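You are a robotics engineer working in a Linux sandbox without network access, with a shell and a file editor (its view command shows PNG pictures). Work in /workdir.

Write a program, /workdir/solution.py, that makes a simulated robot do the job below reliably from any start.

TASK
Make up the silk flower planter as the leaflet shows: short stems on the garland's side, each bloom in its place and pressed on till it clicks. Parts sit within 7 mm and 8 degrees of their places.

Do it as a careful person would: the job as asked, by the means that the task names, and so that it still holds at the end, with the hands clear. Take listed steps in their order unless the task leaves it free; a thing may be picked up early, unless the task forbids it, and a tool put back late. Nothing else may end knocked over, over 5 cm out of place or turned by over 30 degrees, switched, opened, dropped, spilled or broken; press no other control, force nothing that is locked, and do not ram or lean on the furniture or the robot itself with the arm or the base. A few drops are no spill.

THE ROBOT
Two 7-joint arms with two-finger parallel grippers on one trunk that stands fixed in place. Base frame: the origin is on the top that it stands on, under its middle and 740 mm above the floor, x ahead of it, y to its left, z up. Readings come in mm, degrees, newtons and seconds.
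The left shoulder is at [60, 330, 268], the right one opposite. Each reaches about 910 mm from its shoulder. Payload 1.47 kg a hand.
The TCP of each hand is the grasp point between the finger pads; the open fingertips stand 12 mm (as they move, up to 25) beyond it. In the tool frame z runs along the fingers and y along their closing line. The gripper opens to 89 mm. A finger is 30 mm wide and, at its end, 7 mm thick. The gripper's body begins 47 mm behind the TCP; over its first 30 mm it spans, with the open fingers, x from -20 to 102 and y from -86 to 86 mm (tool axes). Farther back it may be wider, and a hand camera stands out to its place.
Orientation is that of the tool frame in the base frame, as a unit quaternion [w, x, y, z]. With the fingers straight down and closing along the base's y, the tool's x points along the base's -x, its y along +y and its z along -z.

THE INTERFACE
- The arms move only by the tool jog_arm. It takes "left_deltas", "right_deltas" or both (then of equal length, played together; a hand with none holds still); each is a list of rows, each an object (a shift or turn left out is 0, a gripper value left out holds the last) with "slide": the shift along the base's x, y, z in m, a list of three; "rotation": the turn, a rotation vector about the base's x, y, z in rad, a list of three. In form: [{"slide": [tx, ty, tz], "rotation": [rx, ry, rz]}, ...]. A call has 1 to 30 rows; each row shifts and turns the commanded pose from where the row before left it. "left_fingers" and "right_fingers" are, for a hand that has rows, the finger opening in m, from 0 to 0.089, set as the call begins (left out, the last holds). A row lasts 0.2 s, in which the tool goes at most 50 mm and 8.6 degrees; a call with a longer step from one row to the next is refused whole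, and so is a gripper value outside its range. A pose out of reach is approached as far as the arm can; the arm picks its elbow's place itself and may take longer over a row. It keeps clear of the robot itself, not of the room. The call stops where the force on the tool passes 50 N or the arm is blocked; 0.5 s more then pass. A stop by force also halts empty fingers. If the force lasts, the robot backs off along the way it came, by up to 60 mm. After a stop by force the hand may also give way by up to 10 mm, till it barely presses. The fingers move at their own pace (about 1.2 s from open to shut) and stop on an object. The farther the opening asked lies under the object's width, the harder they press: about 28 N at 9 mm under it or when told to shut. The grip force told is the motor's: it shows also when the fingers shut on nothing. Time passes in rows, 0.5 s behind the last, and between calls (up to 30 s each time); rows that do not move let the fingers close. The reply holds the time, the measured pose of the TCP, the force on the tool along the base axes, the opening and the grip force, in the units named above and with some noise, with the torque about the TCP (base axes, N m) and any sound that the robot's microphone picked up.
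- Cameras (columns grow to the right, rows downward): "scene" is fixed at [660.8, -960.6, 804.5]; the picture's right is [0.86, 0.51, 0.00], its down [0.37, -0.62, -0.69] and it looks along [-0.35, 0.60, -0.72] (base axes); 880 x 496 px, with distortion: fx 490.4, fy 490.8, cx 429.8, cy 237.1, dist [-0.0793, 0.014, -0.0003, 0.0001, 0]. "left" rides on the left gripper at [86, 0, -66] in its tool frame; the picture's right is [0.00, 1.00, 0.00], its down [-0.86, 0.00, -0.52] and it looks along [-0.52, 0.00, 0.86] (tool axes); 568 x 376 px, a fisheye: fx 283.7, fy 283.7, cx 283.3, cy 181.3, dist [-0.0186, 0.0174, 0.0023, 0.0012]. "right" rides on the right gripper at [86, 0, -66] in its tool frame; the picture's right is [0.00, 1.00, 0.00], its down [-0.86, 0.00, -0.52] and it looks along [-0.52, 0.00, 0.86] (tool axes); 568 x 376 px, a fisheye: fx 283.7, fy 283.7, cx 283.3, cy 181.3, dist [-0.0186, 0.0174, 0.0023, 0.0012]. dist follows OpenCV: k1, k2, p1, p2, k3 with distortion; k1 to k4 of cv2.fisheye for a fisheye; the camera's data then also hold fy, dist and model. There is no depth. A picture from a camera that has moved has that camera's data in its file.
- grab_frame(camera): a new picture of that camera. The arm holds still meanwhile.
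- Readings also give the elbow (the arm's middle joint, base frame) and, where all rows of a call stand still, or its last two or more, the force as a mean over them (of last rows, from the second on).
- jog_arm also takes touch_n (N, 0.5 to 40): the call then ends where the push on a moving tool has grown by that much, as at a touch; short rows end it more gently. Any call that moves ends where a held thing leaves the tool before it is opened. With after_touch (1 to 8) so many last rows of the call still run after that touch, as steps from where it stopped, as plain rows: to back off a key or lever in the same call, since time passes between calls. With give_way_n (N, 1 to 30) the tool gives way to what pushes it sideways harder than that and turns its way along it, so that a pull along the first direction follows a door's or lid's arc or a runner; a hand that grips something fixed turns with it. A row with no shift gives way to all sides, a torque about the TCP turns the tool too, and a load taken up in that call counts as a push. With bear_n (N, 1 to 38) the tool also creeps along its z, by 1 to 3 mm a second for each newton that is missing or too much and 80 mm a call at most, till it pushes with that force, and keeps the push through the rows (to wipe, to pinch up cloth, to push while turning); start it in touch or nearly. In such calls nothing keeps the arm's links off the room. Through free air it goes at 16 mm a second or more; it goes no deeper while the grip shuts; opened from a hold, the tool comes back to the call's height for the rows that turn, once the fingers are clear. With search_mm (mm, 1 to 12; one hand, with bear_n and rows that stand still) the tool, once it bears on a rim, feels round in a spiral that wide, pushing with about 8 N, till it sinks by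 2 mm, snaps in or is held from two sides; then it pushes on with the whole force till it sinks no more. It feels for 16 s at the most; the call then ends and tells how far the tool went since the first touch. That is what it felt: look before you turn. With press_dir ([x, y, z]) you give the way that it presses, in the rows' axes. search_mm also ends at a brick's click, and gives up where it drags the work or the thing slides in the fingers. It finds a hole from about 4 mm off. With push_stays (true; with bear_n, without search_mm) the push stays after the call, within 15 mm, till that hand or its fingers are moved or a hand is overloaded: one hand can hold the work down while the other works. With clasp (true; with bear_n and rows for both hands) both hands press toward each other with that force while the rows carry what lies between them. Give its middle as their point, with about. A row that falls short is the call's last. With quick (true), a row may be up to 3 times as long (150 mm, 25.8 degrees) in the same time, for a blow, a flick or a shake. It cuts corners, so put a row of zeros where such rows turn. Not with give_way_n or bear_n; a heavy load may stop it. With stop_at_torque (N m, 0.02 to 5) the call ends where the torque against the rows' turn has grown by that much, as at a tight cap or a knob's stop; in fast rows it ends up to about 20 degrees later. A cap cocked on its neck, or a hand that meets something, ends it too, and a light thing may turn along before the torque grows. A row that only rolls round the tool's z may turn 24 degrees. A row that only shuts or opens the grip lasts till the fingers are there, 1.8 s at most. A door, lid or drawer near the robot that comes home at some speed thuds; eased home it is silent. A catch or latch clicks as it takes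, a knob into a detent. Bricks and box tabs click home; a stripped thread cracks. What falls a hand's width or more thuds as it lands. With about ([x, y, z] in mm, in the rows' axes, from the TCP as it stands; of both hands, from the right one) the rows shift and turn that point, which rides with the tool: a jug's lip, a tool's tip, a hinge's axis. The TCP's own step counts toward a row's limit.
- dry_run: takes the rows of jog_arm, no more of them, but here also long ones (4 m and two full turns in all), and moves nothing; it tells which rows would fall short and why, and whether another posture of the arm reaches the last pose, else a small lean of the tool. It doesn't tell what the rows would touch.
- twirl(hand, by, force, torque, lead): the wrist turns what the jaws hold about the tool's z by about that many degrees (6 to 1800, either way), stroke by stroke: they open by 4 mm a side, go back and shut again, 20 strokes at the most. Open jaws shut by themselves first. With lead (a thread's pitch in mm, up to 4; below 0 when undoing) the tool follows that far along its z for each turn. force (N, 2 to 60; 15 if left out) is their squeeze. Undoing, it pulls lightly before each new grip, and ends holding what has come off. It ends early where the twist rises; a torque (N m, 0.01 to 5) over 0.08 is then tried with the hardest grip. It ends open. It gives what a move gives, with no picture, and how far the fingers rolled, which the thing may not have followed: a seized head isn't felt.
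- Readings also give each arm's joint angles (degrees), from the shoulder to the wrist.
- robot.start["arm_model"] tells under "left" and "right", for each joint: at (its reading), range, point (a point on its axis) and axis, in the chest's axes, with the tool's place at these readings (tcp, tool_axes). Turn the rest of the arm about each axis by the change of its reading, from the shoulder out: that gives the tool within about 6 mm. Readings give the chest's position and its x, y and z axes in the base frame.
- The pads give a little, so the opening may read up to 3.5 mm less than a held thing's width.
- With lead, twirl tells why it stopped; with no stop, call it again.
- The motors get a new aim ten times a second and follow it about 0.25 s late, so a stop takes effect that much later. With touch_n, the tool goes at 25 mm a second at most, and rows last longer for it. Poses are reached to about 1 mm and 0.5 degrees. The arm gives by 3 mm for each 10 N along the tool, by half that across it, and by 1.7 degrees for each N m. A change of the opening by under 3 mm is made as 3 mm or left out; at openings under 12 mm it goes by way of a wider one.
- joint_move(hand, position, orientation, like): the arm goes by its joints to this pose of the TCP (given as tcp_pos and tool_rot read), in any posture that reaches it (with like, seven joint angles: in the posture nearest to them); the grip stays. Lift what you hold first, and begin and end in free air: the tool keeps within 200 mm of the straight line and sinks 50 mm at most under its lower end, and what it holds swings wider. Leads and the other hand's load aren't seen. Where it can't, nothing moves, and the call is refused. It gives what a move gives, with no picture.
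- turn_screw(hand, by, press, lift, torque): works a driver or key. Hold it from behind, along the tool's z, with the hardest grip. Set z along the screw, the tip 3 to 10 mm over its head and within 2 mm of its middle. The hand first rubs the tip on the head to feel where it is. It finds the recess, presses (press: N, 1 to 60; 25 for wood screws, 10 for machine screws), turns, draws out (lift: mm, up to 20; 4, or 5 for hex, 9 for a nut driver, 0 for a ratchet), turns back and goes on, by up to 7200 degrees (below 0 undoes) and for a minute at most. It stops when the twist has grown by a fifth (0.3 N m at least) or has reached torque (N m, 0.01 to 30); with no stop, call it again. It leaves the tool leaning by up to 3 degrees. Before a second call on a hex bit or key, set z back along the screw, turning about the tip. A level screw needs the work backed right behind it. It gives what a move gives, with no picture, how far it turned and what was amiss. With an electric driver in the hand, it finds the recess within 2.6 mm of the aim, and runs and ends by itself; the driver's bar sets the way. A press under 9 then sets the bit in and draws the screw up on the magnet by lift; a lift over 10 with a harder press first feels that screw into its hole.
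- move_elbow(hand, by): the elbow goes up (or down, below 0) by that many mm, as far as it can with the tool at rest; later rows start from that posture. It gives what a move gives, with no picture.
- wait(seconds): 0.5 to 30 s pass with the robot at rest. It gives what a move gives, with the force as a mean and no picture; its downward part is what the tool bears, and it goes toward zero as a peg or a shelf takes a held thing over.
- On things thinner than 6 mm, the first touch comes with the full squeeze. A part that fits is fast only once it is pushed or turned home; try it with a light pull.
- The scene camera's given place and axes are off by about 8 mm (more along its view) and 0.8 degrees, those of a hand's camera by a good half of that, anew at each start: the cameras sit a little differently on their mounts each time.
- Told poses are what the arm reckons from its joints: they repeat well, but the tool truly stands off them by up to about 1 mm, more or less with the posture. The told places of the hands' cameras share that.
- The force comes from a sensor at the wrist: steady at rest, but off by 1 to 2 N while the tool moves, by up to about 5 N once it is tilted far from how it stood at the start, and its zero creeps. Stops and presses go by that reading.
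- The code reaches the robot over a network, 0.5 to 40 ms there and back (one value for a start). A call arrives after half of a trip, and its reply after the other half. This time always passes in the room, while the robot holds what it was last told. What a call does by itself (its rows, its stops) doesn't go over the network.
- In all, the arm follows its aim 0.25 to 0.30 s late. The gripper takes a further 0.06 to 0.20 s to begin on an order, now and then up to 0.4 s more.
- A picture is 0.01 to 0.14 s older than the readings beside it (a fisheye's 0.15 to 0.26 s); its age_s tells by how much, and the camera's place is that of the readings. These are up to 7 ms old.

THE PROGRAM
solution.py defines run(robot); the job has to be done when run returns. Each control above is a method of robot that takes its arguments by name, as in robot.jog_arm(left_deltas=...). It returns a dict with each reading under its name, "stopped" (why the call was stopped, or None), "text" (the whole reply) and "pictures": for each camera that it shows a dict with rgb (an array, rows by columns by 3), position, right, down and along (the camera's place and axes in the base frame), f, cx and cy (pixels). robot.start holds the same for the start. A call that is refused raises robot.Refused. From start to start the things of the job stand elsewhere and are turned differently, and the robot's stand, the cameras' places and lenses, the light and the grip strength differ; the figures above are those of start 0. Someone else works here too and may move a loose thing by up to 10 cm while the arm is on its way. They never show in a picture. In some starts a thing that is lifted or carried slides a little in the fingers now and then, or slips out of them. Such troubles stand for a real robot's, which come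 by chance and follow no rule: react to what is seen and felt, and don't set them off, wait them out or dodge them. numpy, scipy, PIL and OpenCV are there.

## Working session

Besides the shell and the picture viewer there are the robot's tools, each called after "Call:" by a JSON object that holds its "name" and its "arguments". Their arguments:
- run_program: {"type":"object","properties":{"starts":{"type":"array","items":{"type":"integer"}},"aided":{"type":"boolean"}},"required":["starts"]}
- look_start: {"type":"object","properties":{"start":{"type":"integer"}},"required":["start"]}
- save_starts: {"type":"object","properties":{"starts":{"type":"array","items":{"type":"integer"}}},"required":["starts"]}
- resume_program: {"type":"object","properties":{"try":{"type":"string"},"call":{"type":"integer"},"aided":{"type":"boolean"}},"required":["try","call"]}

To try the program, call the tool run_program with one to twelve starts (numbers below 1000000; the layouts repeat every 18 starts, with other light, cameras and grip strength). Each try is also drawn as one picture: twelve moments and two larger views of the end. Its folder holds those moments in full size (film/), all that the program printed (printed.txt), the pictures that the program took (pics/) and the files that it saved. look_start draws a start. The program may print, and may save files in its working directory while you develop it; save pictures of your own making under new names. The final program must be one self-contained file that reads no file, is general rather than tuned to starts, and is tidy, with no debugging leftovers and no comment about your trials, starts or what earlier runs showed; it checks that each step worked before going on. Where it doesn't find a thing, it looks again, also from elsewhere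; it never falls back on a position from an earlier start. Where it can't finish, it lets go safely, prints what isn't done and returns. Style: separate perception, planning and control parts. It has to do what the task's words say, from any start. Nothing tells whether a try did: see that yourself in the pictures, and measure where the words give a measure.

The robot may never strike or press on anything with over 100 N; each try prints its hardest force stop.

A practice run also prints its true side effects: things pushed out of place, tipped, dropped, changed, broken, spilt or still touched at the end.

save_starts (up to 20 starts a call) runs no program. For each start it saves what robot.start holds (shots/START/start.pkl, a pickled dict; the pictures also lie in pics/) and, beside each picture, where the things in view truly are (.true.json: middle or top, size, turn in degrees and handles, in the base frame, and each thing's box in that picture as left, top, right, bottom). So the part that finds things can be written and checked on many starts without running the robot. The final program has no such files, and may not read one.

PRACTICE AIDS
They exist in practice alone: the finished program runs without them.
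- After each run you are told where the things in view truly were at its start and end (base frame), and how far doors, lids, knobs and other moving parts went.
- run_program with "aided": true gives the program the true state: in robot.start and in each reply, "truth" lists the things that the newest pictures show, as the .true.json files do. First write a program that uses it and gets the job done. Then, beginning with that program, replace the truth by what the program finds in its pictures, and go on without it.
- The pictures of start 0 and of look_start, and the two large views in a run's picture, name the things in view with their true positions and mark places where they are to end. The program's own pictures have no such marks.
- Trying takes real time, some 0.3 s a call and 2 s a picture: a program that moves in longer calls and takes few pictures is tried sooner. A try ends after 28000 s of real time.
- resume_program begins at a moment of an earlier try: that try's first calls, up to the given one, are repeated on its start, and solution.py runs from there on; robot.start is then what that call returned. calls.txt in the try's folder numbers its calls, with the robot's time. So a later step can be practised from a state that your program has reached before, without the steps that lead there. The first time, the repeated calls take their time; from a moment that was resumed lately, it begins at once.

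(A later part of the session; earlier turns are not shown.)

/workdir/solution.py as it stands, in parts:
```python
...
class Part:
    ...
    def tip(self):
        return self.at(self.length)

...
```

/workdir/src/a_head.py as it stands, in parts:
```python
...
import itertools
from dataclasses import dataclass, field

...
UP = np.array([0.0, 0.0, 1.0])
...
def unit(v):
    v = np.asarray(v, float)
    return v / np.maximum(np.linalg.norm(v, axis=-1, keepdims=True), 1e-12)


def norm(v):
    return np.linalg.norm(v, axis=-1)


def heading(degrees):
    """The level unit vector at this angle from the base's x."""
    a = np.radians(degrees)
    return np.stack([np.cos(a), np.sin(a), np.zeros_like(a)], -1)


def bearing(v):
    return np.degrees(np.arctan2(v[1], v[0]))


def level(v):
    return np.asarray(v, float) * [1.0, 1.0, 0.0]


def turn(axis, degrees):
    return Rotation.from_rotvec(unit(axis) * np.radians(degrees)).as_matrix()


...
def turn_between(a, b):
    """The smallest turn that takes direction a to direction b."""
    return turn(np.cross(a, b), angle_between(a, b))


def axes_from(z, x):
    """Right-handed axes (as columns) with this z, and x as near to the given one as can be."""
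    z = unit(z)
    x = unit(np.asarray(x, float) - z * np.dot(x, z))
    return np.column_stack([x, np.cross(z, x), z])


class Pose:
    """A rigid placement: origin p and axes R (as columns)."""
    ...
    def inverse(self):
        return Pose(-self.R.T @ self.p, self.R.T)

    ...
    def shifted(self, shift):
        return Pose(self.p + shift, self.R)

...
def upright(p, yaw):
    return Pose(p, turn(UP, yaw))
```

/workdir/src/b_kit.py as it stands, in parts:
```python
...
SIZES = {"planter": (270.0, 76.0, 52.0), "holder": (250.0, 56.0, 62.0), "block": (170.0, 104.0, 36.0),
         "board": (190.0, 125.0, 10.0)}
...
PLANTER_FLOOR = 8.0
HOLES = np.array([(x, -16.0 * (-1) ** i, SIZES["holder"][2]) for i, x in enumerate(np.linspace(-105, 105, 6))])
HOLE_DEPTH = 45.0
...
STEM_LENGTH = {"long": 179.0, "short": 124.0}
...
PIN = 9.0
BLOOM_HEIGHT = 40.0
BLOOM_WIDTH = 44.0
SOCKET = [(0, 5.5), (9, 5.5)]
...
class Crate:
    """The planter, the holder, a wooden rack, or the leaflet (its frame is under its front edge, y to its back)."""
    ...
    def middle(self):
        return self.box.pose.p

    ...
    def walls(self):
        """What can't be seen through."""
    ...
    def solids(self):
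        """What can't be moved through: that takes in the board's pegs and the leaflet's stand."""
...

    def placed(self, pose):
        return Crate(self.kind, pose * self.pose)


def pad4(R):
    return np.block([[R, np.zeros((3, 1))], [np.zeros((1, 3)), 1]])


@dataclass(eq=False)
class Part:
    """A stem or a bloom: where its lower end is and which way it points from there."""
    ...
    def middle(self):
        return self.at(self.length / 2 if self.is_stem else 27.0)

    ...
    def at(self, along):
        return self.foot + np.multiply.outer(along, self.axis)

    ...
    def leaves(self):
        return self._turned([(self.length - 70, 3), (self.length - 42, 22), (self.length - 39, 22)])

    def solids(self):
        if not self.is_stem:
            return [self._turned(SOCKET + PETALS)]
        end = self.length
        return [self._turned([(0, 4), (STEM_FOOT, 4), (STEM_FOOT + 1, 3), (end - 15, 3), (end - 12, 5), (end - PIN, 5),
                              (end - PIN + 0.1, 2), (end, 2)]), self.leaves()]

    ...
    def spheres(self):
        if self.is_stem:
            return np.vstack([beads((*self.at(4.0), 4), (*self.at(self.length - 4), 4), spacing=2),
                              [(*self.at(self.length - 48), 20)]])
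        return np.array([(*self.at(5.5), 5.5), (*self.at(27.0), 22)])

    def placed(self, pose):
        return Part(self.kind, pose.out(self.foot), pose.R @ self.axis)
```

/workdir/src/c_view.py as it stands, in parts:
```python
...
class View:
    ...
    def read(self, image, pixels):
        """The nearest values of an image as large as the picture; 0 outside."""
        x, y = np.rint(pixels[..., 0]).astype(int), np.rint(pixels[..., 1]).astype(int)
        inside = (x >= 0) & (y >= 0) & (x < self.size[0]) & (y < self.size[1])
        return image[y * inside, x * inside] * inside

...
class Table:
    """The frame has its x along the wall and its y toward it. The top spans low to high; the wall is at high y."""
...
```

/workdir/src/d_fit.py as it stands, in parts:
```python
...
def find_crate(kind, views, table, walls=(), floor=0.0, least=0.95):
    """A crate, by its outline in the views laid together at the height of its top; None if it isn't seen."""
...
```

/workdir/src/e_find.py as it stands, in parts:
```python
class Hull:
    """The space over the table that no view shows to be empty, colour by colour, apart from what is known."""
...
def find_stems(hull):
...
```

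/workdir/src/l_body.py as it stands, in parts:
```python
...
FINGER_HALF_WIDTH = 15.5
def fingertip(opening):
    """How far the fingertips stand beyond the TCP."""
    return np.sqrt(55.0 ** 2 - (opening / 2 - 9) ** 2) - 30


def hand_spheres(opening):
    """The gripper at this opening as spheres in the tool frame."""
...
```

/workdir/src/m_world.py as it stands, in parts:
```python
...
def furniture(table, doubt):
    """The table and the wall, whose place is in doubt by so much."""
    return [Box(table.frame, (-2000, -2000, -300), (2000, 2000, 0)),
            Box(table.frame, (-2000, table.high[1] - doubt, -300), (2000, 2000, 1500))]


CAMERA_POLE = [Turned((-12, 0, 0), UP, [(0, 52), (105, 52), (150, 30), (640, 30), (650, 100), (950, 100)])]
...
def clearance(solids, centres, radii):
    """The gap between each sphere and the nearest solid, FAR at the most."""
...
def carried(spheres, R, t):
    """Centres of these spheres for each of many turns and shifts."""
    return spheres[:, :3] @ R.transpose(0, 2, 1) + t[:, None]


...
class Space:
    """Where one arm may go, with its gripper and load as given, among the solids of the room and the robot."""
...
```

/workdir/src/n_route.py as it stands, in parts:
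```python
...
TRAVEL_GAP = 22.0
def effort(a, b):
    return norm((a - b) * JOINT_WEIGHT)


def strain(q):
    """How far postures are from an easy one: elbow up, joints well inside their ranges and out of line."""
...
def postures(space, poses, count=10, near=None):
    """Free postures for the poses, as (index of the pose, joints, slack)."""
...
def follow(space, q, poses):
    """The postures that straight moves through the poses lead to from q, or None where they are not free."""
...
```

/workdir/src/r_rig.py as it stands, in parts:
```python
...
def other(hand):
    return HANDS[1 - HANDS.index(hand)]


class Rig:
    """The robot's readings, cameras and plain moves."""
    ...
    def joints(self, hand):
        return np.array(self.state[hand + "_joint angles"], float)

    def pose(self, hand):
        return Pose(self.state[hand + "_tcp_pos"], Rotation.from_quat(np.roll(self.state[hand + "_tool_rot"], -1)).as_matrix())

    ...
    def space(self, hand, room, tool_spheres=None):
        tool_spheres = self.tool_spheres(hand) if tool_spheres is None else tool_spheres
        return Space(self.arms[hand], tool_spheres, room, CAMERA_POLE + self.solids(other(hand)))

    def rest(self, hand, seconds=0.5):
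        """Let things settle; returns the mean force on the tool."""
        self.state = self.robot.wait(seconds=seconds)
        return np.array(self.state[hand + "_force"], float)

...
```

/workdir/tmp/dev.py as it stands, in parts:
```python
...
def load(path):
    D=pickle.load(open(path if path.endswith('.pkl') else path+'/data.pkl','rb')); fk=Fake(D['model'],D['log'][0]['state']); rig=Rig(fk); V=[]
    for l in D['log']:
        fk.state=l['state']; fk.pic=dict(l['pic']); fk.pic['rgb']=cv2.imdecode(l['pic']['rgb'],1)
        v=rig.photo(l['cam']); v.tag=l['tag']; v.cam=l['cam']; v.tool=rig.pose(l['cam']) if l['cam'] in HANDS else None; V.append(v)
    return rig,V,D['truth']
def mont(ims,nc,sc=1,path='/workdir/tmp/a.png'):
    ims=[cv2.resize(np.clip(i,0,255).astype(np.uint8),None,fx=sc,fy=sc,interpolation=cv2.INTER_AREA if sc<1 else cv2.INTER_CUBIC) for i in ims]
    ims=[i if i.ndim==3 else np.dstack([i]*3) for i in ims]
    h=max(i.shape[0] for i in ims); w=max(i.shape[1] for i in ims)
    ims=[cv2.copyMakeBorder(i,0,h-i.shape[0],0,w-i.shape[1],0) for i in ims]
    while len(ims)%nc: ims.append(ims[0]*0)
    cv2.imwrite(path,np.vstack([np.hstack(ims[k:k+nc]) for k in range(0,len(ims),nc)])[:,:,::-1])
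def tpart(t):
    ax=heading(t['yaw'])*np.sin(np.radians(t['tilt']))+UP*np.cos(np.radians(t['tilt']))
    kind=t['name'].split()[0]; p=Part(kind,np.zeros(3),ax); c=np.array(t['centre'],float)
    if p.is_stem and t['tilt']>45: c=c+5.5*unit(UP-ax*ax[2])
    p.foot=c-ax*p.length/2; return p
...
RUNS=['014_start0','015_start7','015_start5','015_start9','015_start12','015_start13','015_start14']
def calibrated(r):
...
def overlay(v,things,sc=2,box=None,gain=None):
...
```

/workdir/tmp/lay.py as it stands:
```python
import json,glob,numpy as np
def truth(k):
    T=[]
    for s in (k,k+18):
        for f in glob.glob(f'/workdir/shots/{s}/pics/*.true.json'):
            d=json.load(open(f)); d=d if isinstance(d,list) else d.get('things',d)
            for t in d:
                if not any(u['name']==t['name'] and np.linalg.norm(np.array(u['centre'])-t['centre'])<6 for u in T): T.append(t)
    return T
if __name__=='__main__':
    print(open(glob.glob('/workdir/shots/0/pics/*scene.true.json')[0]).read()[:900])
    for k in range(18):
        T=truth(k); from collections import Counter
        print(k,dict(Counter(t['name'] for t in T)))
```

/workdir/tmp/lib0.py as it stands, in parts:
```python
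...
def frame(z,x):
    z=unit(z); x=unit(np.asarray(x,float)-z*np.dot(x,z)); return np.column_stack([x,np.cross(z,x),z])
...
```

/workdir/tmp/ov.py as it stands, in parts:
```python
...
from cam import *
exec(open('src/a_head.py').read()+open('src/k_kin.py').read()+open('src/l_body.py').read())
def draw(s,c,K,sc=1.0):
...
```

```bash
cd /workdir && python3 - <<'EOF'
import re
p='src/b_kit.py'; s=open(p).read()
s=s.replace('''    def placed(self, pose):
        return Crate(self.kind, pose * self.pose)
''','''    def placed(self, pose):
        return Crate(self.kind, pose * self.pose)

    def frames(self):
        """Its frame, and the others in which it looks the same."""
        return [self.pose * upright((0, 0, 0), yaw) for yaw in (0, 180)]

    def motion_to(self, other):
        return min(other.frames(), key=lambda frame: frame.gap(self.pose)[1]) * self.pose.inverse()
''')
s=s.replace('''        return Part(self.kind, pose.out(self.foot), pose.R @ self.axis)
''','''        return Part(self.kind, pose.out(self.foot), pose.R @ self.axis)

    def frames(self):
        """Frames at its foot, with z along it, all round. The first has a level x."""
        first = Pose(self.foot, axes_from(self.axis, np.cross(UP, self.axis) + [0, 1e-6, 0]))
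        return [first * upright((0, 0, 0), roll) for roll in range(0, 360, 15)]

    def motion_to(self, other):
        return Pose(other.foot, turn_between(self.axis, other.axis)) * Pose(-self.foot)
''')
open(p,'w').write(s)
p='src/l_body.py'; s=open(p).read()
s=s.replace('''        pad,
''','''        pad,
        [(x, y + thick, tip - 0.3, 0.3) for x in (0.3 - FINGER_HALF_WIDTH, FINGER_HALF_WIDTH - 0.3) for thick in (0.3, 6.2)],
''')
open(p,'w').write(s)
EOF
cat > src/p_grasp.py <<'EOF'
@dataclass
class Hold:
    """A way to grip: the thing as it then lies in the tool frame, the opening to come with and the one to ask."""
    load: object
    opening: float
    squeeze: float
    cost: float

    def tool_poses(self, thing):
        own = self.load.frames()[0].inverse()
        return [frame * own for frame in thing.frames()]

    def reach_down(self):
        """How much of a stem stands out beyond the fingers, toward its foot."""
        return (np.array([FINGER_HALF_WIDTH, 0, fingertip(7)]) - self.load.foot) @ self.load.axis


def holds(kind):
    """Parts are held at a slant with their foot toward the camera: stems in a corner of the pads, clear of the leaves."""
    if kind == "holder":
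        top = Pose((0, 0, fingertip(56) - 13), turn((0, 1, 0), 180))
        return [Hold(Crate(kind, top * Pose((offset, 0, -SIZES[kind][2]))), opening, 46, abs(offset) + 76 - opening)
                for offset in (0, -25, 25) for opening in (76, 68)]
    options = []
    if kind in STEM_LENGTH:
        places = {70: 0, 60: 8, 84: 12, 95: 25} if kind == "long" else {43: 0, 99: 60}
        for along, slant, bite, opening in itertools.product(places, (45, 36, 55), (10, 8, 6, 4.5, 3.5), (26, 18)):
            axis, inward = turn((0, 1, 0), slant) @ -UP, turn((0, 1, 0), slant)[:, 0]
            point = np.array([-FINGER_HALF_WIDTH, 0, fingertip(7)]) + bite * inward
            cost = places[along] + 1.5 * abs(slant - 45) + 200 / bite - 20 + 2 * (26 - opening)
            options.append(Hold(Part(kind, point - along * axis, axis), opening, 0, cost))
        return [hold for hold in options if hold.reach_down() > 20]
    for slant, opening in itertools.product((30, 37, 22, 12, 45), (62, 54)):
        axis = turn((0, 1, 0), slant) @ -UP
        options.append(Hold(Part(kind, (0, 0, 11) - 28 * axis, axis), opening, 35, abs(slant - 30) + 2 * (62 - opening)))
    return options


@dataclass
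class Visit:
    """Straight moves from an entry to a goal and on to an exit, and the posture to begin them in."""
    entry: Pose
    goal: Pose
    exit: Pose
    cost: float
    posture: np.ndarray = None


@dataclass
class Transfer:
    hand: str
    hold: Hold
    thing: object
    place: object
    pick: Visit
    put: Visit

    @property
    def cost(self):
        return self.hold.cost + self.pick.cost + self.put.cost


HOVER = 65.0
LEAST_GAP, GOOD_GAP, TABLE_GAP = 2.0, 12.0, 1.2


def line_gaps(solids, spheres, poses, shifts, shares):
    """The least gap on straight ways that begin at the poses."""
    centres = carried(spheres, np.array([pose.R for pose in poses]), np.array([pose.p for pose in poses]))
    centres = centres + np.multiply.outer(shares, shifts)[:, :, None]
    return clearance(solids, centres, spheres[:, 3]).min((0, 2))


def ways_out(room, spheres, goals, thing):
    """For each goal, the best shift that takes the open fingers away from the thing, and the gap on that way."""
    shares = np.linspace(0, 1, 7)
    back = -np.array([goal.R[:, 2] for goal in goals])
    if thing.kind in STEM_LENGTH and thing.lean < 45:
        ways = [unit(level(back)), unit(level(back) + 0.3 * UP)]
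    else:
        ways = [np.tile(UP if thing.kind not in BLOOMS else thing.axis, (len(goals), 1)), back]
    gaps = np.array([line_gaps(room, spheres, goals, HOVER * way, shares) for way in ways])
    best = np.argmax(np.minimum(gaps, GOOD_GAP), 0), np.arange(len(goals))
    return HOVER * np.array(ways)[best], gaps[best]


def free_goals(room, spheres, goals):
    centres = carried(spheres, np.array([goal.R for goal in goals]), np.array([goal.p for goal in goals]))
    above = np.flatnonzero((centres[..., 2] - spheres[:, 3]).min(1) > TABLE_GAP)
    return [goals[k] for k, gap in zip(above, clearance(room, centres[above], spheres[:, 3]).min(1)) if gap > LEAST_GAP]


def visits(room, hold, thing, rise, picking):
    """The visits to a thing or a place at which the gripper stays clear of the room (less the table).

    The open fingers come or go by their best way out; the load goes or comes straight, from so high above."""
    spheres = hand_spheres(hold.opening)
    goals = free_goals(room, spheres, hold.tool_poses(thing))
    if not goals:
        return []
    shifts, gaps = ways_out(room, spheres, goals, thing)
    lifts = np.tile(rise * UP, (len(goals), 1))
    gaps = np.minimum(gaps, line_gaps(room, spheres, goals, lifts, np.linspace(0, 1, 7)))
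    aloft = np.minimum(line_gaps(room, np.vstack([spheres, hold.load.spheres()]), goals, lifts, [1.0]),
                       line_gaps(room + thing.solids(), spheres, goals, shifts, [1.0]))
    options = []
    for goal, shift, lift, gap, high_gap in zip(goals, shifts, lifts, gaps, aloft):
        if gap > LEAST_GAP and high_gap > 6:
            ends = goal.shifted(shift), goal.shifted(lift)
            cost = 4 * max(GOOD_GAP - gap, 0) + max(TRAVEL_GAP - high_gap, 0)
            if thing.kind in STEM_LENGTH and thing.lean > 45:
                cost += 60 * abs(goal.R[2, 1])
            options.append(Visit(ends[not picking], goal, ends[picking], cost))
    return options


def best_visit(space, here, options):
    """The visit that the arm can make most easily, with its posture; None if it can make none."""
    if not options:
        return None
    index, q, slack = postures(space, [visit.entry for visit in options], max(6, 72 // len(options)), here)
    costs = np.array([options[k].cost for k in index]) + 0.5 * strain(q) + 0.08 * effort(q, here) + np.maximum(15 - slack, 0)
    for k in np.argsort(costs)[:12]:
        visit = options[index[k]]
        if follow(space, q[k], [visit.goal, visit.exit]) is not None:
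            return Visit(visit.entry, visit.goal, visit.exit, costs[k], q[k])
    return None


def drop_point(hold, place):
    """Where the load is let go: a stem goes into its hole as far as the fingers allow, and sinks the rest."""
    if place.kind in STEM_LENGTH and place.lean < 45:
        return place.placed(Pose(max(HOLE_DEPTH + 3.5 - hold.reach_down(), 0) * UP))
    return place


def rise_over(thing):
    """How far a thing is lifted to be well clear of what it stands in."""
    if thing.kind in STEM_LENGTH and thing.lean < 45:
        return 85.0
    return 100.0 if thing.kind == "holder" else 50.0 if thing.kind in BLOOMS else HOVER


def plan_put(space, here, room, hold, places):
    """The best of the places for a load, and the visit to it."""
    for place in places:
        options = visits(room, hold, drop_point(hold, place), rise_over(place), picking=False)
        put = best_visit(space, here, options)
        if put:
            return place, put
    return None, None


def plan_transfer(space, here, room, thing, places):
    """The best way for this arm to take the thing to the first of the places that it can; None if there is none."""
    best, failures = None, 0
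    for hold in sorted(holds(thing.kind), key=lambda hold: hold.cost):
        if failures > 14 or (best and hold.cost > best.cost - 30):
            break
        options = visits(room, hold, thing, rise_over(thing), picking=True)
        pick = best_visit(space, here, options)
        place, put = plan_put(space, pick.posture, room, hold, places) if pick else (None, None)
        if put:
            plan = Transfer(space.arm.hand, hold, thing, place, pick, put)
            best = min(best or plan, plan, key=lambda plan: plan.cost)
        failures += bool(options)
    return best


EOF
sed -i 's/^BLOOM_HEIGHT = 40.0/BLOOMS = ("red", "white", "yellow", "purple")\nBLOOM_HEIGHT = 40.0/' src/b_kit.py
cat > tmp/p1.py <<'EOF'
exec(open('/workdir/tmp/dev.py').read()); exec(open('/workdir/tmp/lay.py').read().split("if __name")[0])
def things(T):
    out={}; parts=[]
    for t in T:
        c=np.array(t['centre'],float); n=t['name']
        if 'leaflet' in n: out['leaflet']=Crate('leaflet',upright(level(c),t['yaw'])*Pose((0,-96,0)))
        elif n.endswith(' stem'):
            p=tpart(t)
            if t['tilt']>45:
                if t['tilt'] in ((86,69,91) if p.kind=='long' else (83,69,91)): t['amb']=True
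                m=p.at(p.length/2); 
            p.t=t; parts.append(p)
        elif n=='silk bloom': p=tpart(t); p.kind='red'; p.t=t; parts.append(p)
        else: k=n.split()[-1]; out[k]=Crate(k,upright(level(c),t['yaw']))
    return out,parts
for k in map(int,sys.argv[1:] or range(18)):
    T=truth(k); st=pickle.load(open(f'/workdir/shots/{k}/start.pkl','rb')); rig=Rig(type('R',(),{'start':st}))
    cr,parts=things(T); sg=np.sign(cr['planter'].pose.p[1]); table=Table(upright((0,0,0),-45*sg-90),np.array([-900,-100.]),np.array([900,583.]))
    near='left' if sg>0 else 'right'
    P=cr['planter'].pose; H=Crate('holder',P*Pose((0,0,8))); done=[]
    def tr(thing,place,label):
        fixed=[s for x in list(cr.values())+parts+done if x is not thing for s in x.solids()]+furniture(table,30)[1:]
        res=[]
        for h in (near,other(near)):
            o=rig.arms[other(h)]; sp=Space(rig.arms[h],hand_spheres(40),fixed+furniture(table,30)[:1],CAMERA_POLE+o.solids(rig.joints(other(h)),hand_spheres(40))[:1])
            t=time.time(); pl=plan_transfer(sp,rig.joints(h),fixed,thing,[place])
            res.append(f"{h[0]}:"+(f"{pl.cost:.0f}(h{pl.hold.cost:.0f} k{pl.pick.cost:.0f} p{pl.put.cost:.0f})" if pl else 'NONE')+f" {time.time()-t:.1f}s")
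            if pl and pl.cost<100: break
        if len(res)>1 or '-v' in os.environ.get('V',''): print('   ',label,thing.middle.round(),getattr(thing,'t',{}).get('tilt'),res)
    print(k,near,'planter',P.p[:2],round(bearing(P.R[:,0])),flush=True)
    tr(cr['holder'],H,'holder'); cr['holder']=H
    order=lambda idx: sorted(idx,key=lambda i:-norm(level(H.pose.out(HOLES[i])-rig.arms[near].shoulder)))
    for kind,idx in (('long',(1,3,5)),('short',(0,2,4))):
        for i,p in zip(order(idx),sorted([p for p in parts if p.kind==kind],key=lambda p:-p.middle[2])):
            pl=Part(kind,H.pose.out(HOLES[i])-45*UP,UP); tr(p,pl,kind+str(i)); parts.remove(p); done.append(pl)
    for kind,idx in (('long',(1,3,5)),('short',(0,2,4))):
        for i in order(idx):
            p=parts[0]; pl=Part('red',H.pose.out(HOLES[i])+(STEM_LENGTH[kind]-55)*UP,UP); tr(p,pl,'bloom'+str(i)); parts.remove(p); done.append(pl)
EOF
export OMP_NUM_THREADS=1; (timeout 550 python3 tmp/p1.py 0 1 2 3 4 5 6 7 8 > tmp/o1.txt 2>&1 &) ; timeout 550 python3 tmp/p1.py 9 10 11 12 13 14 15 16 17 > tmp/o2.txt 2>&1; sleep 15; cat tmp/o1.txt tmp/o2.txt
```

```text
0 right planter [ 323. -425.] -132
    long3 [  60. -202.   16.] 83 ['r:100(h17 k70 p13) 0.7s', 'l:84(h17 k35 p32) 1.1s']
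    short4 [ 270. -274.   17.] 78 ['r:NONE 0.4s', 'l:160(h21 k82 p57) 0.6s']
    bloom2 [ 531. -377.   37.] 0 ['r:NONE 0.8s', 'l:NONE 0.6s']
    bloom4 [ 663. -575.   27.] 0 ['r:NONE 0.8s', 'l:NONE 0.5s']
1 right planter [ 322. -246.] -46
    short4 [147. -93.  66.] 0 ['r:104(h60 k12 p32) 0.6s', 'l:NONE 2.5s']
    bloom4 [ 497. -399.   37.] 0 ['r:NONE 0.9s', 'l:NONE 0.7s']
    bloom2 [ 290. -327.   27.] 0 ['r:NONE 0.8s', 'l:NONE 0.7s']
2 right planter [ 325. -326.] -128
    long5 [ 287. -103.   13.] 86 ['r:118(h23 k52 p43) 1.5s', 'l:116(h23 k25 p68) 1.4s']
    short4 [119.  37.  17.] 78 ['r:110(h21 k33 p56) 1.4s', 'l:110(h0 k54 p56) 1.1s']
    bloom2 [ 375. -433.   27.] 0 ['r:NONE 1.0s', 'l:NONE 0.7s']
    bloom4 [ 601. -470.   37.] 0 ['r:NONE 0.8s', 'l:NONE 0.5s']
3 left planter [352. 277.] -136
    long5 [734. 297.  13.] 86 ['l:NONE 0.3s', 'r:NONE 0.3s']
    bloom2 [462. 115.  27.] 0 ['l:NONE 0.8s', 'r:NONE 0.8s']
    bloom4 [183. -90.  27.] 0 ['l:NONE 0.8s', 'r:NONE 0.8s']
4 left planter [351. 265.] -133
    long5 [784. 345.  13.] 86 ['l:NONE 0.3s', 'r:NONE 0.3s']
    short4 [486. 525.  17.] 78 ['l:105(h14 k21 p70) 1.9s', 'r:NONE 0.3s']
    bloom2 [297.  24.  27.] 0 ['l:NONE 0.8s', 'r:NONE 0.8s']
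    bloom4 [102. 141.  27.] 0 ['l:NONE 0.7s', 'r:NONE 0.8s']
5 left planter [339. 269.] -135
    short4 [411. 449.  17.] 78 ['l:127(h13 k33 p81) 0.8s', 'r:NONE 0.3s']
    bloom2 [ 81. -43.  27.] 0 ['l:NONE 0.8s', 'r:NONE 0.8s']
    bloom4 [ 77. 134.  21.] 51 ['l:NONE 0.2s', 'r:NONE 0.1s']
6 right planter [ 380. -290.] -45
    short4 [  91. -222.   17.] 78 ['r:144(h40 k61 p42) 0.7s', 'l:113(h27 k31 p55) 1.1s']
    short2 [ 207. -352.   17.] 78 ['r:NONE 0.3s', 'l:NONE 0.5s']
    bloom4 [ 447. -512.   27.] 0 ['r:NONE 0.9s', 'l:NONE 0.7s']
    bloom2 [ 499. -564.   27.] 0 ['r:NONE 0.9s', 'l:NONE 0.6s']
7 left planter [339. 269.] -135
    long1 [466. 232.  16.] 83 ['l:124(h54 k63 p6) 1.4s', 'r:NONE 0.6s']
    short2 [676. 282.  17.] 78 ['l:101(h13 k32 p56) 0.9s', 'r:NONE 0.3s']
    short4 [294. 371.  17.] 78 ['l:NONE 0.4s', 'r:NONE 1.3s']
    bloom2 [247. 287.  27.] 0 ['l:NONE 0.6s', 'r:NONE 0.6s']
    bloom4 [148. -79.  27.] 0 ['l:NONE 0.7s', 'r:NONE 0.7s']
8 right planter [ 368. -297.] -45
    short0 [ 105. -222.   17.] 78 ['r:NONE 0.3s', 'l:113(h13 k50 p49) 0.8s']
    bloom4 [ 330. -397.   21.] 51 ['r:NONE 0.1s', 'l:NONE 0.2s']
    bloom2 [ 652. -392.   27.] 0 ['r:NONE 0.8s', 'l:NONE 0.6s']
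9 right planter [ 278. -348.] 68
    short0 [ 141. -207.   17.] 78 ['r:NONE 0.4s', 'l:NONE 1.4s']
    bloom4 [ 509. -594.   27.] 0 ['r:NONE 0.7s', 'l:NONE 0.5s']
    bloom2 [ 697. -493.   27.] 0 ['r:NONE 0.8s', 'l:NONE 0.6s']
10 left planter [339. 269.] -135
    short4 [704. 389.  14.] 83 ['l:NONE 0.3s', 'r:NONE 0.3s']
    bloom2 [239. -16.  27.] 0 ['l:NONE 0.8s', 'r:NONE 0.8s']
    bloom4 [97.  1. 37.] 0 ['l:NONE 0.8s', 'r:NONE 0.8s']
11 right planter [ 393. -293.] -46
    long5 [188.  34.  16.] 83 ['r:171(h54 k109 p8) 1.2s', 'l:175(h62 k97 p16) 1.2s']
    short2 [  91. -204.   17.] 78 ['r:174(h40 k79 p55) 0.4s', 'l:NONE 0.5s']
    short0 [383. -33.  17.] 78 ['r:212(h88 k107 p17) 1.5s', 'l:215(h88 k102 p24) 1.5s']
    bloom4 [ 292. -403.   27.] 0 ['r:NONE 0.9s', 'l:NONE 0.9s']
    bloom2 [ 677. -412.   27.] 0 ['r:NONE 0.9s', 'l:NONE 0.6s']
12 left planter [343. 252.] -138
    long3 [649. 329.  18.] 93 ['l:NONE 0.4s', 'r:NONE 0.4s']
    short2 [680. 527.  17.] 78 ['l:191(h40 k93 p57) 0.4s', 'r:NONE 0.3s']
    short4 [345. 410.  17.] 78 ['l:132(h21 k36 p75) 1.6s', 'r:NONE 1.4s']
    bloom2 [ 78. 124.  27.] 0 ['l:NONE 0.8s', 'r:NONE 0.9s']
    bloom4 [121. 201.  27.] 0 ['l:NONE 0.7s', 'r:NONE 1.0s']
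13 right planter [ 368. -297.] -45
    long5 [ 145. -134.   44.] 69 ['r:119(h25 k77 p17) 1.2s', 'l:72(h30 k31 p11) 1.3s']
    long1 [ 159. -268.   13.] 86 ['r:NONE 0.4s', 'l:NONE 0.4s']
    short4 [ 244. -298.   17.] 78 ['r:100(h13 k45 p42) 1.4s', 'l:NONE 0.4s']
    short2 [  85. -202.   17.] 78 ['r:145(h40 k54 p51) 1.0s', 'l:NONE 1.6s']
    bloom4 [ 343. -416.   27.] 0 ['r:NONE 0.8s', 'l:NONE 0.8s']
    bloom2 [ 558. -602.   27.] 0 ['r:NONE 0.8s', 'l:NONE 0.5s']
14 right planter [ 389. -307.] 134
    short2 [ 198. -390.   14.] 83 ['r:NONE 0.4s', 'l:NONE 0.4s']
    bloom2 [ 414. -465.   27.] 0 ['r:NONE 0.9s', 'l:NONE 0.7s']
    bloom4 [ 513. -468.   37.] 0 ['r:NONE 1.1s', 'l:NONE 0.8s']
15 left planter [331. 255.] -133
    long3 [306. 464.  16.] 83 ['l:106(h5 k57 p44) 1.0s', 'r:NONE 0.3s']
    short4 [678. 452.  14.] 83 ['l:102(h14 k18 p71) 1.3s', 'r:NONE 0.3s']
    bloom2 [400.  69.  27.] 0 ['l:NONE 0.7s', 'r:NONE 0.7s']
    bloom4 [174. 246.  27.] 0 ['l:NONE 0.8s', 'r:NONE 0.8s']
16 left planter [339. 269.] -135
    short4 [372. 547.  14.] 83 ['l:107(h0 k25 p82) 1.5s', 'r:NONE 0.3s']
    bloom2 [187. -61.  27.] 0 ['l:NONE 0.7s', 'r:NONE 0.7s']
    bloom4 [79. 79. 27.] 15 ['l:NONE 0.7s', 'r:NONE 0.7s']
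17 left planter [336. 252.] -132
    short2 [627. 416.  17.] 78 ['l:107(h13 k34 p60) 1.2s', 'r:NONE 0.3s']
    short4 [214. 294.  17.] 78 ['l:104(h0 k22 p82) 1.4s', 'r:NONE 0.8s']
    bloom2 [385.  52.  27.] 0 ['l:NONE 0.8s', 'r:NONE 0.7s']
    bloom4 [184. -65.  27.] 0 ['l:NONE 0.7s', 'r:NONE 0.7s']
```

```bash
cd /workdir && cat > tmp/t8.py <<'EOF'
exec(open('/workdir/tmp/dev.py').read())
ims=[]
for r in RUNS:
    rig,V,T,table,h=calibrated(r); C=[v for v in V if v.tag in('survey','calib')]
    crates=[h]
    for k in ('leaflet','planter','block','board'):
        x=find_crate(k,C,table,[w for x in crates for w in x.walls()])
        if x: crates.append(x)
    H=Hull(C,table,crates,CAMERA_POLE); stems=find_stems(H)
    for s in stems:
        t=min([t for t in T if t['name'].endswith(' stem')],key=lambda t:norm(s.middle-t['centre']))
        print(r,s.kind,t['name'],'tilt',t['tilt'],round(s.lean,1),'yaw',t['yaw'],round(bearing(s.axis)),'d',round((bearing(s.axis)-t['yaw']+180)%360-180),'footz',s.foot[2].round(1),'tipz',s.tip[2].round(1),(s.middle-t['centre']).round(1))
    ims+=[overlay(v,[],2) for v in V if v.tag.startswith('close') and r in('015_start5','015_start13')]
mont(ims,4,0.5)
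EOF
python3 tmp/t8.py
```

```text
014_start0 long long stem tilt 83 82.3 yaw -87.0 -88 d -1 footz 3.1 tipz 26.9 [-0.2  1.5  4. ]
014_start0 long long stem tilt 83 82.5 yaw -24.0 -24 d 0 footz 2.5 tipz 25.8 [-0.8  1.5  3.2]
014_start0 long long stem tilt 83 82.2 yaw -40.0 -40 d 0 footz 2.8 tipz 27.2 [-0.1  1.2  4. ]
014_start0 short short stem tilt 78 77.2 yaw -41.0 -41 d 0 footz 2.7 tipz 30.2 [-0.3  1.9  4.4]
014_start0 short short stem tilt 78 77.4 yaw -155.0 -155 d 0 footz 2.7 tipz 29.8 [0.8 1.8 4.3]
014_start0 short short stem tilt 0 0.2 yaw -45.0 59 d 104 footz 3.3 tipz 127.3 [-3.3  3.4 -0.7]
015_start7 long long stem tilt 83 82.6 yaw 43.0 43 d 0 footz 3.2 tipz 26.2 [ 0.1 -1.7  3.7]
015_start7 long long stem tilt 83 82.5 yaw 51.0 51 d 0 footz 3.0 tipz 26.4 [-0.1 -1.2  3.7]
015_start7 long long stem tilt 83 82.3 yaw 59.0 59 d 0 footz 1.5 tipz 25.4 [ 1.4 -0.9  2.5]
015_start7 short short stem tilt 78 77.1 yaw -85.0 -85 d 0 footz 1.4 tipz 29.0 [0.3 1.3 3.2]
015_start7 short short stem tilt 78 77.1 yaw -69.0 -69 d 0 footz 2.3 tipz 29.9 [-0.5 -1.   4.1]
015_start7 short short stem tilt 78 76.8 yaw -146.0 -146 d 0 footz 1.8 tipz 30.2 [ 1.3 -0.6  4. ]
015_start5 long long stem tilt 83 82.6 yaw 49.0 49 d 0 footz 3.3 tipz 26.4 [ 0.3 -0.7  3.9]
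015_start5 long long stem tilt 83 82.4 yaw -135.0 -135 d 0 footz 2.6 tipz 26.2 [ 1.3 -0.7  3.4]
015_start5 short short stem tilt 78 77.8 yaw 14.0 14 d 0 footz 3.0 tipz 29.3 [-0.2 -1.2  4.1]
015_start5 short short stem tilt 78 77.5 yaw -71.0 -71 d 0 footz 2.3 tipz 29.1 [0.3 1.2 3.7]
015_start5 short short stem tilt 78 76.9 yaw -12.0 -13 d -1 footz 1.2 tipz 29.2 [-0.8  0.1  3.2]
015_start5 short long stem tilt 0 0.7 yaw -135.0 -138 d -3 footz 58.9 tipz 182.9 [ 3.3  2.6 26.9]
015_start9 long long stem tilt 86 86.2 yaw -117.0 155 d -88 footz 2.9 tipz 14.9 [3.1 2.7 0.9]
015_start9 long long stem tilt 91 90.7 yaw -144.0 126 d -90 footz 14.1 tipz 11.9 [4.8 1.6 2. ]
015_start9 long long stem tilt 83 82.5 yaw 4.0 4 d 0 footz 2.2 tipz 25.5 [1.3 0.1 2.8]
015_start9 short short stem tilt 78 77.4 yaw -65.0 -66 d -1 footz 2.8 tipz 29.9 [ 1.6 -0.2  4.4]
015_start9 short short stem tilt 0 0.1 yaw -43.0 93 d 136 footz 3.2 tipz 127.2 [-1.8  1.8 -0.8]
015_start12 long long stem tilt 93 93.6 yaw 50.0 -41 d -91 footz 20.1 tipz 9.0 [-3.7 -3.6  1.5]
015_start12 long long stem tilt 86 85.9 yaw -40.0 48 d 88 footz 3.3 tipz 16.0 [-4.6  1.6  1.6]
015_start12 short short stem tilt 78 77.2 yaw -15.0 -15 d 0 footz 2.2 tipz 29.7 [-0.9 -1.   4. ]
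015_start12 short short stem tilt 78 77.3 yaw -171.0 -171 d 0 footz 3.0 tipz 30.3 [-0.7 -0.8  4.7]
015_start12 short short stem tilt 78 77.0 yaw 134.0 134 d 0 footz 2.3 tipz 30.2 [-0.9 -0.3  4.2]
015_start12 short long stem tilt 0 0.1 yaw -135.0 -18 d 117 footz 58.8 tipz 182.8 [ 2.6  2.4 26.8]
015_start13 long long stem tilt 86 86.0 yaw 56.0 144 d 88 footz 2.9 tipz 15.4 [-1.3 -3.6  1.2]
015_start13 long long stem tilt 86 85.9 yaw -167.0 106 d -87 footz 3.3 tipz 16.1 [4.6 1.3 1.7]
015_start13 long long stem tilt 69 68.3 yaw -135.0 10 d 145 footz 1.5 tipz 67.8 [ 2.2  1.4 -4.3]
015_start13 short short stem tilt 83 82.3 yaw -36.0 -122 d -86 footz 2.4 tipz 19.1 [-2.6  1.8  1.8]
015_start13 short short stem tilt 78 77.3 yaw -28.0 -28 d 0 footz 3.0 tipz 30.3 [-0.4  0.9  4.7]
015_start13 short short stem tilt 78 77.3 yaw 130.0 130 d 0 footz 2.5 tipz 29.7 [ 1.  -0.4  4.1]
015_start14 long long stem tilt 83 82.4 yaw -167.0 -167 d 0 footz 3.0 tipz 26.8 [-0.8 -0.6  3.9]
015_start14 long long stem tilt 83 82.5 yaw 134.0 135 d 1 footz 3.2 tipz 26.6 [ 0.3 -0.3  3.9]
015_start14 long long stem tilt 86 85.8 yaw 1.0 88 d 87 footz 2.7 tipz 15.8 [-3.9 -0.6  1.2]
015_start14 short short stem tilt 83 82.5 yaw -131.0 -46 d 85 footz 0.4 tipz 16.5 [-14.7  19.7  -0.5]
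015_start14 short short stem tilt 83 82.4 yaw 155.0 70 d -85 footz 2.8 tipz 19.3 [ 2.5 -1.9  2. ]
015_start14 short short stem tilt 83 82.7 yaw 66.0 152 d 86 footz 3.7 tipz 19.4 [-2.3 -3.1  2.6]
```

View /workdir/tmp/a.png

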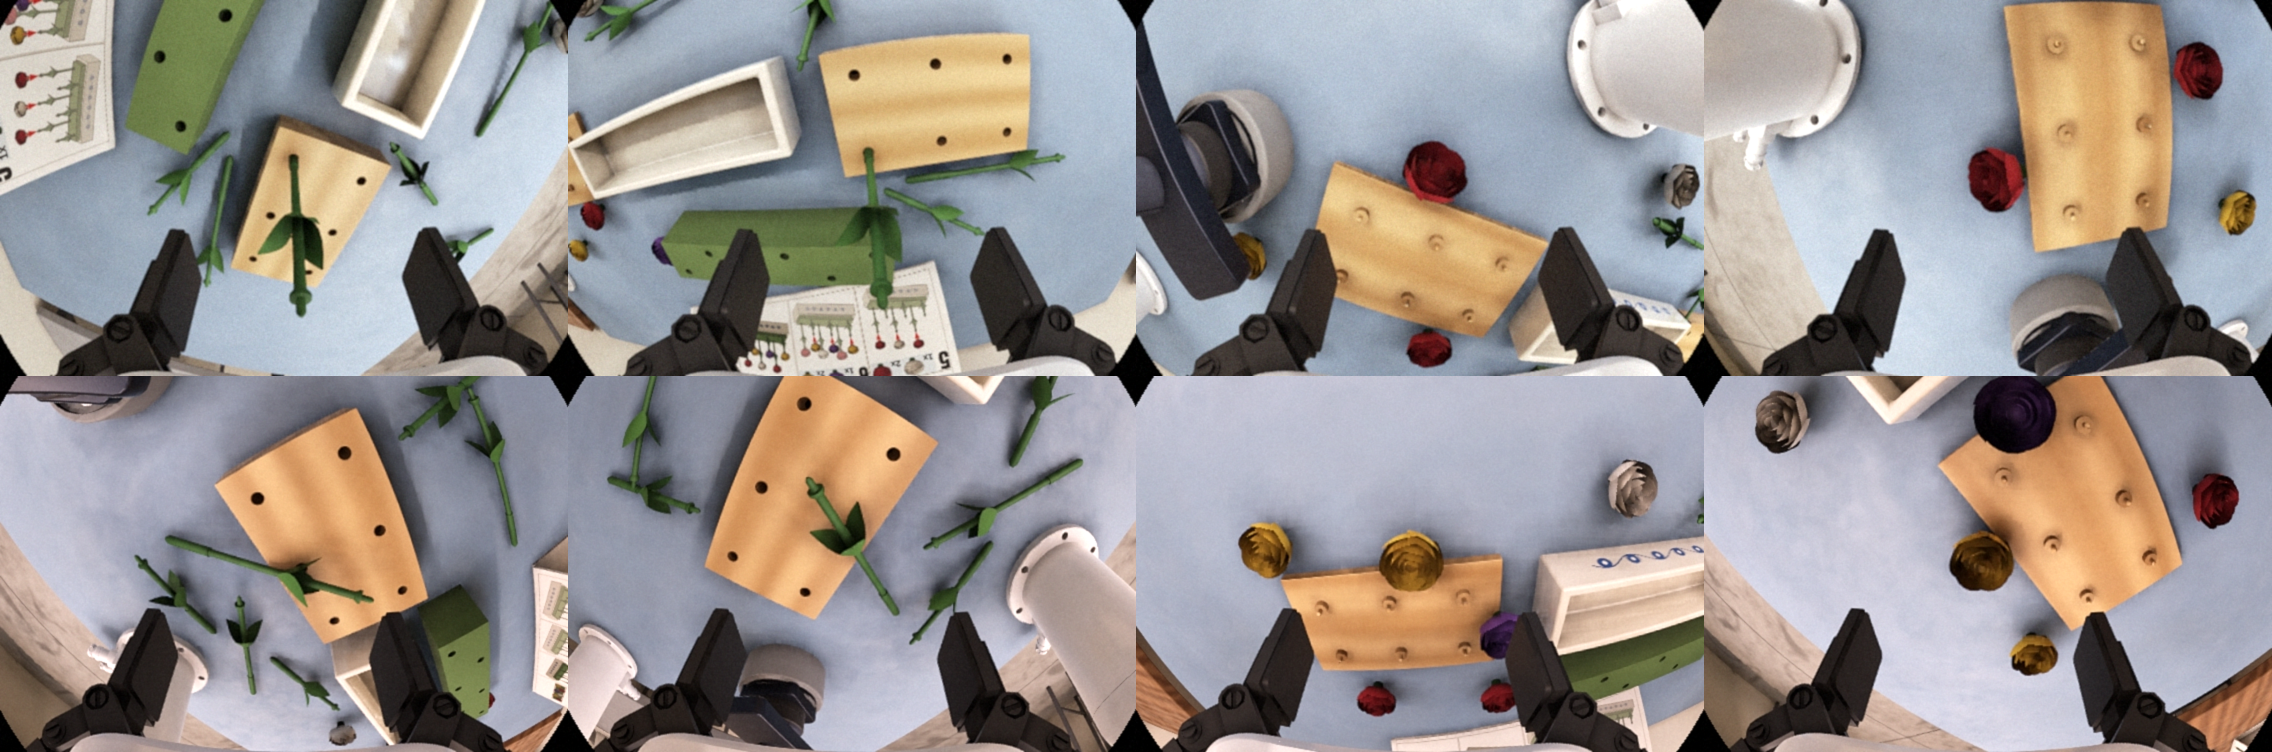

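```bash
cd /workdir && cat > src/p_grasp.py <<'EOF'
@dataclass
class Hold:
    """A way to grip: the thing as it then lies in the tool frame, the opening to come with and the one to ask."""
    load: object
    opening: float
    squeeze: float
    cost: float

    def tool_poses(self, thing):
        own = self.load.frames()[0].inverse()
        return [frame * own for frame in thing.frames()]

    def reach_down(self):
        """How much of a stem stands out beyond the fingers, toward its foot."""
        return (np.array([FINGER_HALF_WIDTH, 0, fingertip(7)]) - self.load.foot) @ self.load.axis


def holds(kind):
    """Parts are held in a corner of the pads, at a slant, with their foot toward the camera."""
    if kind == "holder":
        top = Pose((0, 0, fingertip(56) - 13), turn((0, 1, 0), 180))
        return [Hold(Crate(kind, top * Pose((offset, 0, -SIZES[kind][2]))), opening, 46, abs(offset) + 76 - opening)
                for offset in (0, -25, 25) for opening in (76, 68)]
    options = []
    if kind in STEM_LENGTH:
        places = {70: 0, 60: 8, 84: 12, 95: 25} if kind == "long" else {43: 0, 99: 60}
        for along, slant, bite, opening in itertools.product(places, (45, 36, 55), (10, 8, 6, 4.5, 3.5), (26, 17)):
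            axis, inward = turn((0, 1, 0), slant) @ -UP, turn((0, 1, 0), slant)[:, 0]
            point = np.array([-FINGER_HALF_WIDTH, 0, fingertip(7)]) + bite * inward
            cost = places[along] + 1.5 * abs(slant - 45) + 200 / bite - 20 + 1.5 * (26 - opening)
            options.append(Hold(Part(kind, point - along * axis, axis), opening, 0, cost))
        return [hold for hold in options if hold.reach_down() > 20]
    for slant, inset, opening in itertools.product((30, 37, 22, 12, 44), (11, 7), (62, 53)):
        axis = turn((0, 1, 0), slant) @ -UP
        point = np.array([inset - FINGER_HALF_WIDTH, 0, fingertip(BLOOM_WIDTH) - inset])
        cost = abs(slant - 30) + 3 * (11 - inset) + 1.5 * (62 - opening)
        options.append(Hold(Part(kind, point - BLOOM_WAIST * axis, axis), opening, 35, cost))
    return options


@dataclass
class Visit:
    """Straight moves at a thing or its place. The open fingers go between goal and aside; the load goes between
    goal, above and aloft. The posture is that in which the arm begins them."""
    goal: Pose
    aside: Pose
    above: Pose
    aloft: Pose
    cost: float
    posture: np.ndarray = None

    def path(self, picking):
        return [self.aside, self.goal, self.above, self.aloft][::1 if picking else -1]


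@dataclass
class Transfer:
    hand: str
    hold: Hold
    thing: object
    place: object
    pick: Visit
    put: Visit

    @property
    def cost(self):
        return self.hold.cost + self.pick.cost + self.put.cost


HOVER = 65.0
LEAST_GAP, GOOD_GAP, TABLE_GAP = 2.0, 12.0, 1.2


def sweep(room, spheres, poses, shifts):
    """For straight ways that begin at the poses, the gap of each sphere at each step."""
    centres = carried(spheres, np.array([pose.R for pose in poses]), np.array([pose.p for pose in poses]))
    return clearance(room, centres + np.multiply.outer(np.linspace(0, 1, 6), shifts)[:, :, None], spheres[:, 3])


def tightness(gaps):
    """The cost of sweeps; infinite where they come too near."""
    least = gaps.min(0)
    return np.where(least.min(1) > LEAST_GAP, 1.5 * norm(np.maximum(GOOD_GAP - least, 0)), np.inf)


def ways_out(room, spheres, poses, ways):
    """For each pose, the shift along the best of its ways that leads into free air, and its cost."""
    shifts = HOVER * unit([np.broadcast_to(way, (len(poses), 3)) for way in ways])
    sweeps = [sweep(room, spheres, poses, shift) for shift in shifts]
    costs = np.array([tightness(gaps) + 2 * np.maximum(TRAVEL_GAP - gaps[-1].min(1), 0) + 2 * k for k, gaps in enumerate(sweeps)])
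    return shifts[costs.argmin(0), np.arange(len(poses))], costs.min(0)


def free_goals(room, spheres, goals):
    centres = carried(spheres, np.array([goal.R for goal in goals]), np.array([goal.p for goal in goals]))
    above = np.flatnonzero((centres[..., 2] - spheres[:, 3]).min(1) > TABLE_GAP)
    return [goals[k] for k, gap in zip(above, clearance(room, centres[above], spheres[:, 3]).min(1)) if gap > LEAST_GAP]


def visits(room, hold, thing, rise):
    """The visits at which the gripper stays clear of the room (less the table). The load is free so high above."""
    spheres = hand_spheres(hold.opening)
    goals = free_goals(room, spheres, hold.tool_poses(thing))
    if not goals:
        return []
    back, aboves = -np.array([goal.R[:, 2] for goal in goals]), [goal.shifted(rise * UP) for goal in goals]
    if thing.kind in STEM_LENGTH:
        ways = [level(back), level(back) + 0.2 * UP] if thing.lean < 45 else [UP, back + UP]
    else:
        ways = [UP] if thing.kind == "holder" else [back, thing.axis, level(back) + 0.3 * UP]
    asides, open_costs = ways_out(room, spheres, goals, ways)
    loaded = np.vstack([hand_spheres(hold.squeeze + 9), hold.load.spheres()])
    alofts, load_costs = ways_out(room, loaded, aboves, [UP, back + UP, level(back) + 0.3 * UP])
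    costs = open_costs + 0.5 * load_costs
    if thing.kind in STEM_LENGTH and thing.lean > 45:
        costs += 60 * np.abs([goal.R[2, 1] for goal in goals])
    return [Visit(goal, goal.shifted(aside), above, above.shifted(aloft), cost)
            for goal, aside, above, aloft, cost in zip(goals, asides, aboves, alofts, costs) if np.isfinite(cost)]


def best_visit(space, here, options, picking):
    """The visit that the arm can make most easily, with its posture; None if it can make none."""
    if not options:
        return None
    index, q, slack = postures(space, [visit.path(picking)[0] for visit in options], max(6, 72 // len(options)), here)
    costs = np.array([options[k].cost for k in index]) + 0.5 * strain(q) + 0.08 * effort(q, here) + np.maximum(15 - slack, 0)
    for k in np.argsort(costs)[:12]:
        if follow(space, q[k], options[index[k]].path(picking)[1:]) is not None:
            return replace(options[index[k]], cost=costs[k], posture=q[k])
    return None


def sunk(thing):
    """How far a thing has to rise to be out of the planter or a hole, or off a stem's pin."""
    if thing.kind == "holder":
        return SIZES["planter"][2] - PLANTER_FLOOR if thing.pose.p[2] > 4 else 15.0
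    if thing.kind in STEM_LENGTH:
        tops = np.array([SIZES["block"][2], SIZES["holder"][2] + PLANTER_FLOOR]) - thing.foot[2]
        return tops[int(thing.foot[2] > 15)] if thing.lean < 45 else 20.0
    return PIN + 1


def drop_point(hold, place):
    """Where the load is let go: a stem goes into its hole as far as the fingers allow, and sinks the rest."""
    if place.kind in STEM_LENGTH and place.lean < 45:
        return place.placed(Pose(max(HOLE_DEPTH + 3.5 - hold.reach_down(), 0) * UP))
    return place


def plan_put(space, here, room, hold, places):
    """The first of the places to which the arm can bring a load, and the visit to it."""
    for place in places:
        drop = drop_point(hold, place)
        put = best_visit(space, here, visits(room, hold, drop, sunk(drop) + 14), picking=False)
        if put:
            return place, put
    return None, None


def plan_transfer(space, here, room, thing, places):
    """The best way for this arm to take the thing to the first of the places that it can; None if there is none."""
    best, tries = None, 0
    for hold in sorted(holds(thing.kind), key=lambda hold: hold.cost):
        if tries > 20 or (best and hold.cost > best.cost - 25):
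            break
        options = visits(room, hold, thing, sunk(thing) + 14)
        pick = best_visit(space, here, options, picking=True)
        place, put = plan_put(space, pick.posture, room, hold, places) if pick else (None, None)
        if put:
            plan = Transfer(space.arm.hand, hold, thing, place, pick, put)
            best = min(best or plan, plan, key=lambda plan: plan.cost)
        tries += bool(options)
    return best


EOF
sed -i 's/^BLOOM_WIDTH = 44.0/BLOOM_WIDTH = 44.0\nBLOOM_WAIST = 27.0/; s/else 27.0)/else BLOOM_WAIST)/; s/self.at(27.0), 22/self.at(BLOOM_WAIST), 22/' src/b_kit.py
sed -i 's/from dataclasses import dataclass, field/from dataclasses import dataclass, field, replace/' src/a_head.py
python3 - <<'EOF'
p='/workdir/tmp/p1.py'; s=open(p).read()
s=s.replace('''                if t['tilt'] in ((86,69,91) if p.kind=='long' else (83,69,91)): t['amb']=True
                m=p.at(p.length/2); 
''','''                amb=t['tilt'] in ((86,69,91,93) if p.kind=='long' else (83,69,91)); y=t['yaw']+amb*(145 if t['tilt']==69 else SG*88); tl=np.radians(t['tilt']-0.5)
                p.axis=heading(y)*np.sin(tl)+UP*np.cos(tl); p.foot=c+UP*(1.5 if amb else 4)-p.axis*p.length/2
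''').replace("def things","SG=int(os.environ.get('SG',1))\ndef things").replace("pl.cost<100","pl.cost<130")
open(p,'w').write(s)
EOF
export OMP_NUM_THREADS=1; (timeout 550 python3 tmp/p1.py 0 1 2 3 4 5 6 7 8 > tmp/o1.txt 2>&1 &) ; timeout 550 python3 tmp/p1.py 9 10 11 12 13 14 15 16 17 > tmp/o2.txt 2>&1; sleep 15; cat tmp/o1.txt tmp/o2.txt
```

```text
0 right planter [ 323. -425.] -132
    short4 [ 269. -274.   16.] 78 ['r:NONE 0.5s', 'l:129(h13 k72 p44) 0.8s']
1 right planter [ 322. -246.] -46
2 right planter [ 325. -326.] -128
    long5 [ 287. -103.   10.] 86 ['r:NONE 0.2s', 'l:NONE 0.2s']
    bloom2 [ 375. -433.   27.] 0 ['r:NONE 1.9s', 'l:NONE 1.5s']
    bloom4 [ 601. -470.   37.] 0 ['r:NONE 1.6s', 'l:NONE 1.1s']
3 left planter [352. 277.] -136
    long5 [734. 297.  10.] 86 ['l:NONE 0.5s', 'r:NONE 0.5s']
4 left planter [351. 265.] -133
5 left planter [339. 269.] -135
6 right planter [ 380. -290.] -45
    short4 [  92. -223.   16.] 78 ['r:137(h51 k50 p37) 0.9s', 'l:95(h27 k31 p37) 1.6s']
    short2 [ 206. -352.   16.] 78 ['r:NONE 0.4s', 'l:170(h51 k67 p52) 0.6s']
7 left planter [339. 269.] -135
    short4 [293. 370.  16.] 78 ['l:NONE 0.6s', 'r:108(h37 k19 p52) 1.8s']
8 right planter [ 368. -297.] -45
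    short0 [ 106. -223.   16.] 78 ['r:NONE 0.5s', 'l:104(h13 k50 p41) 1.3s']
9 right planter [ 278. -348.] 68
    holder [ 475. -244.   31.] None ['r:NONE 0.7s', 'l:52(h25 k6 p21) 0.2s']
    long3 [342.  20.  12.] 91 ['r:178(h61 k79 p38) 0.6s', 'l:180(h46 k91 p43) 0.7s']
    short0 [ 141. -208.   16.] 78 ['r:NONE 0.5s', 'l:NONE 2.0s']
    bloom4 [ 509. -594.   27.] 0 ['r:NONE 1.6s', 'l:NONE 1.2s']
    bloom2 [ 697. -493.   27.] 0 ['r:NONE 2.0s', 'l:NONE 1.5s']
10 left planter [339. 269.] -135
    long5 [539. 329.  10.] 86 ['l:NONE 0.3s', 'r:NONE 0.3s']
11 right planter [ 393. -293.] -46
    long5 [187.  34.  15.] 83 ['r:165(h63 k94 p8) 1.0s', 'l:191(h76 k101 p14) 0.8s']
    short2 [  91. -205.   16.] 78 ['r:134(h60 k63 p11) 0.6s', 'l:157(h51 k54 p52) 0.7s']
    short0 [384. -32.  16.] 78 ['r:188(h80 k97 p11) 1.8s', 'l:189(h80 k93 p16) 1.8s']
12 left planter [343. 252.] -138
    short2 [681. 527.  16.] 78 ['l:NONE 0.4s', 'r:NONE 0.4s']
13 right planter [ 368. -297.] -45
    long1 [ 159. -268.   10.] 86 ['r:NONE 0.6s', 'l:NONE 0.5s']
14 right planter [ 389. -307.] 134
    long5 [  18. -135.   10.] 86 ['r:NONE 0.5s', 'l:NONE 0.5s']
15 left planter [331. 255.] -133
16 left planter [339. 269.] -135
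17 left planter [336. 252.] -132
```

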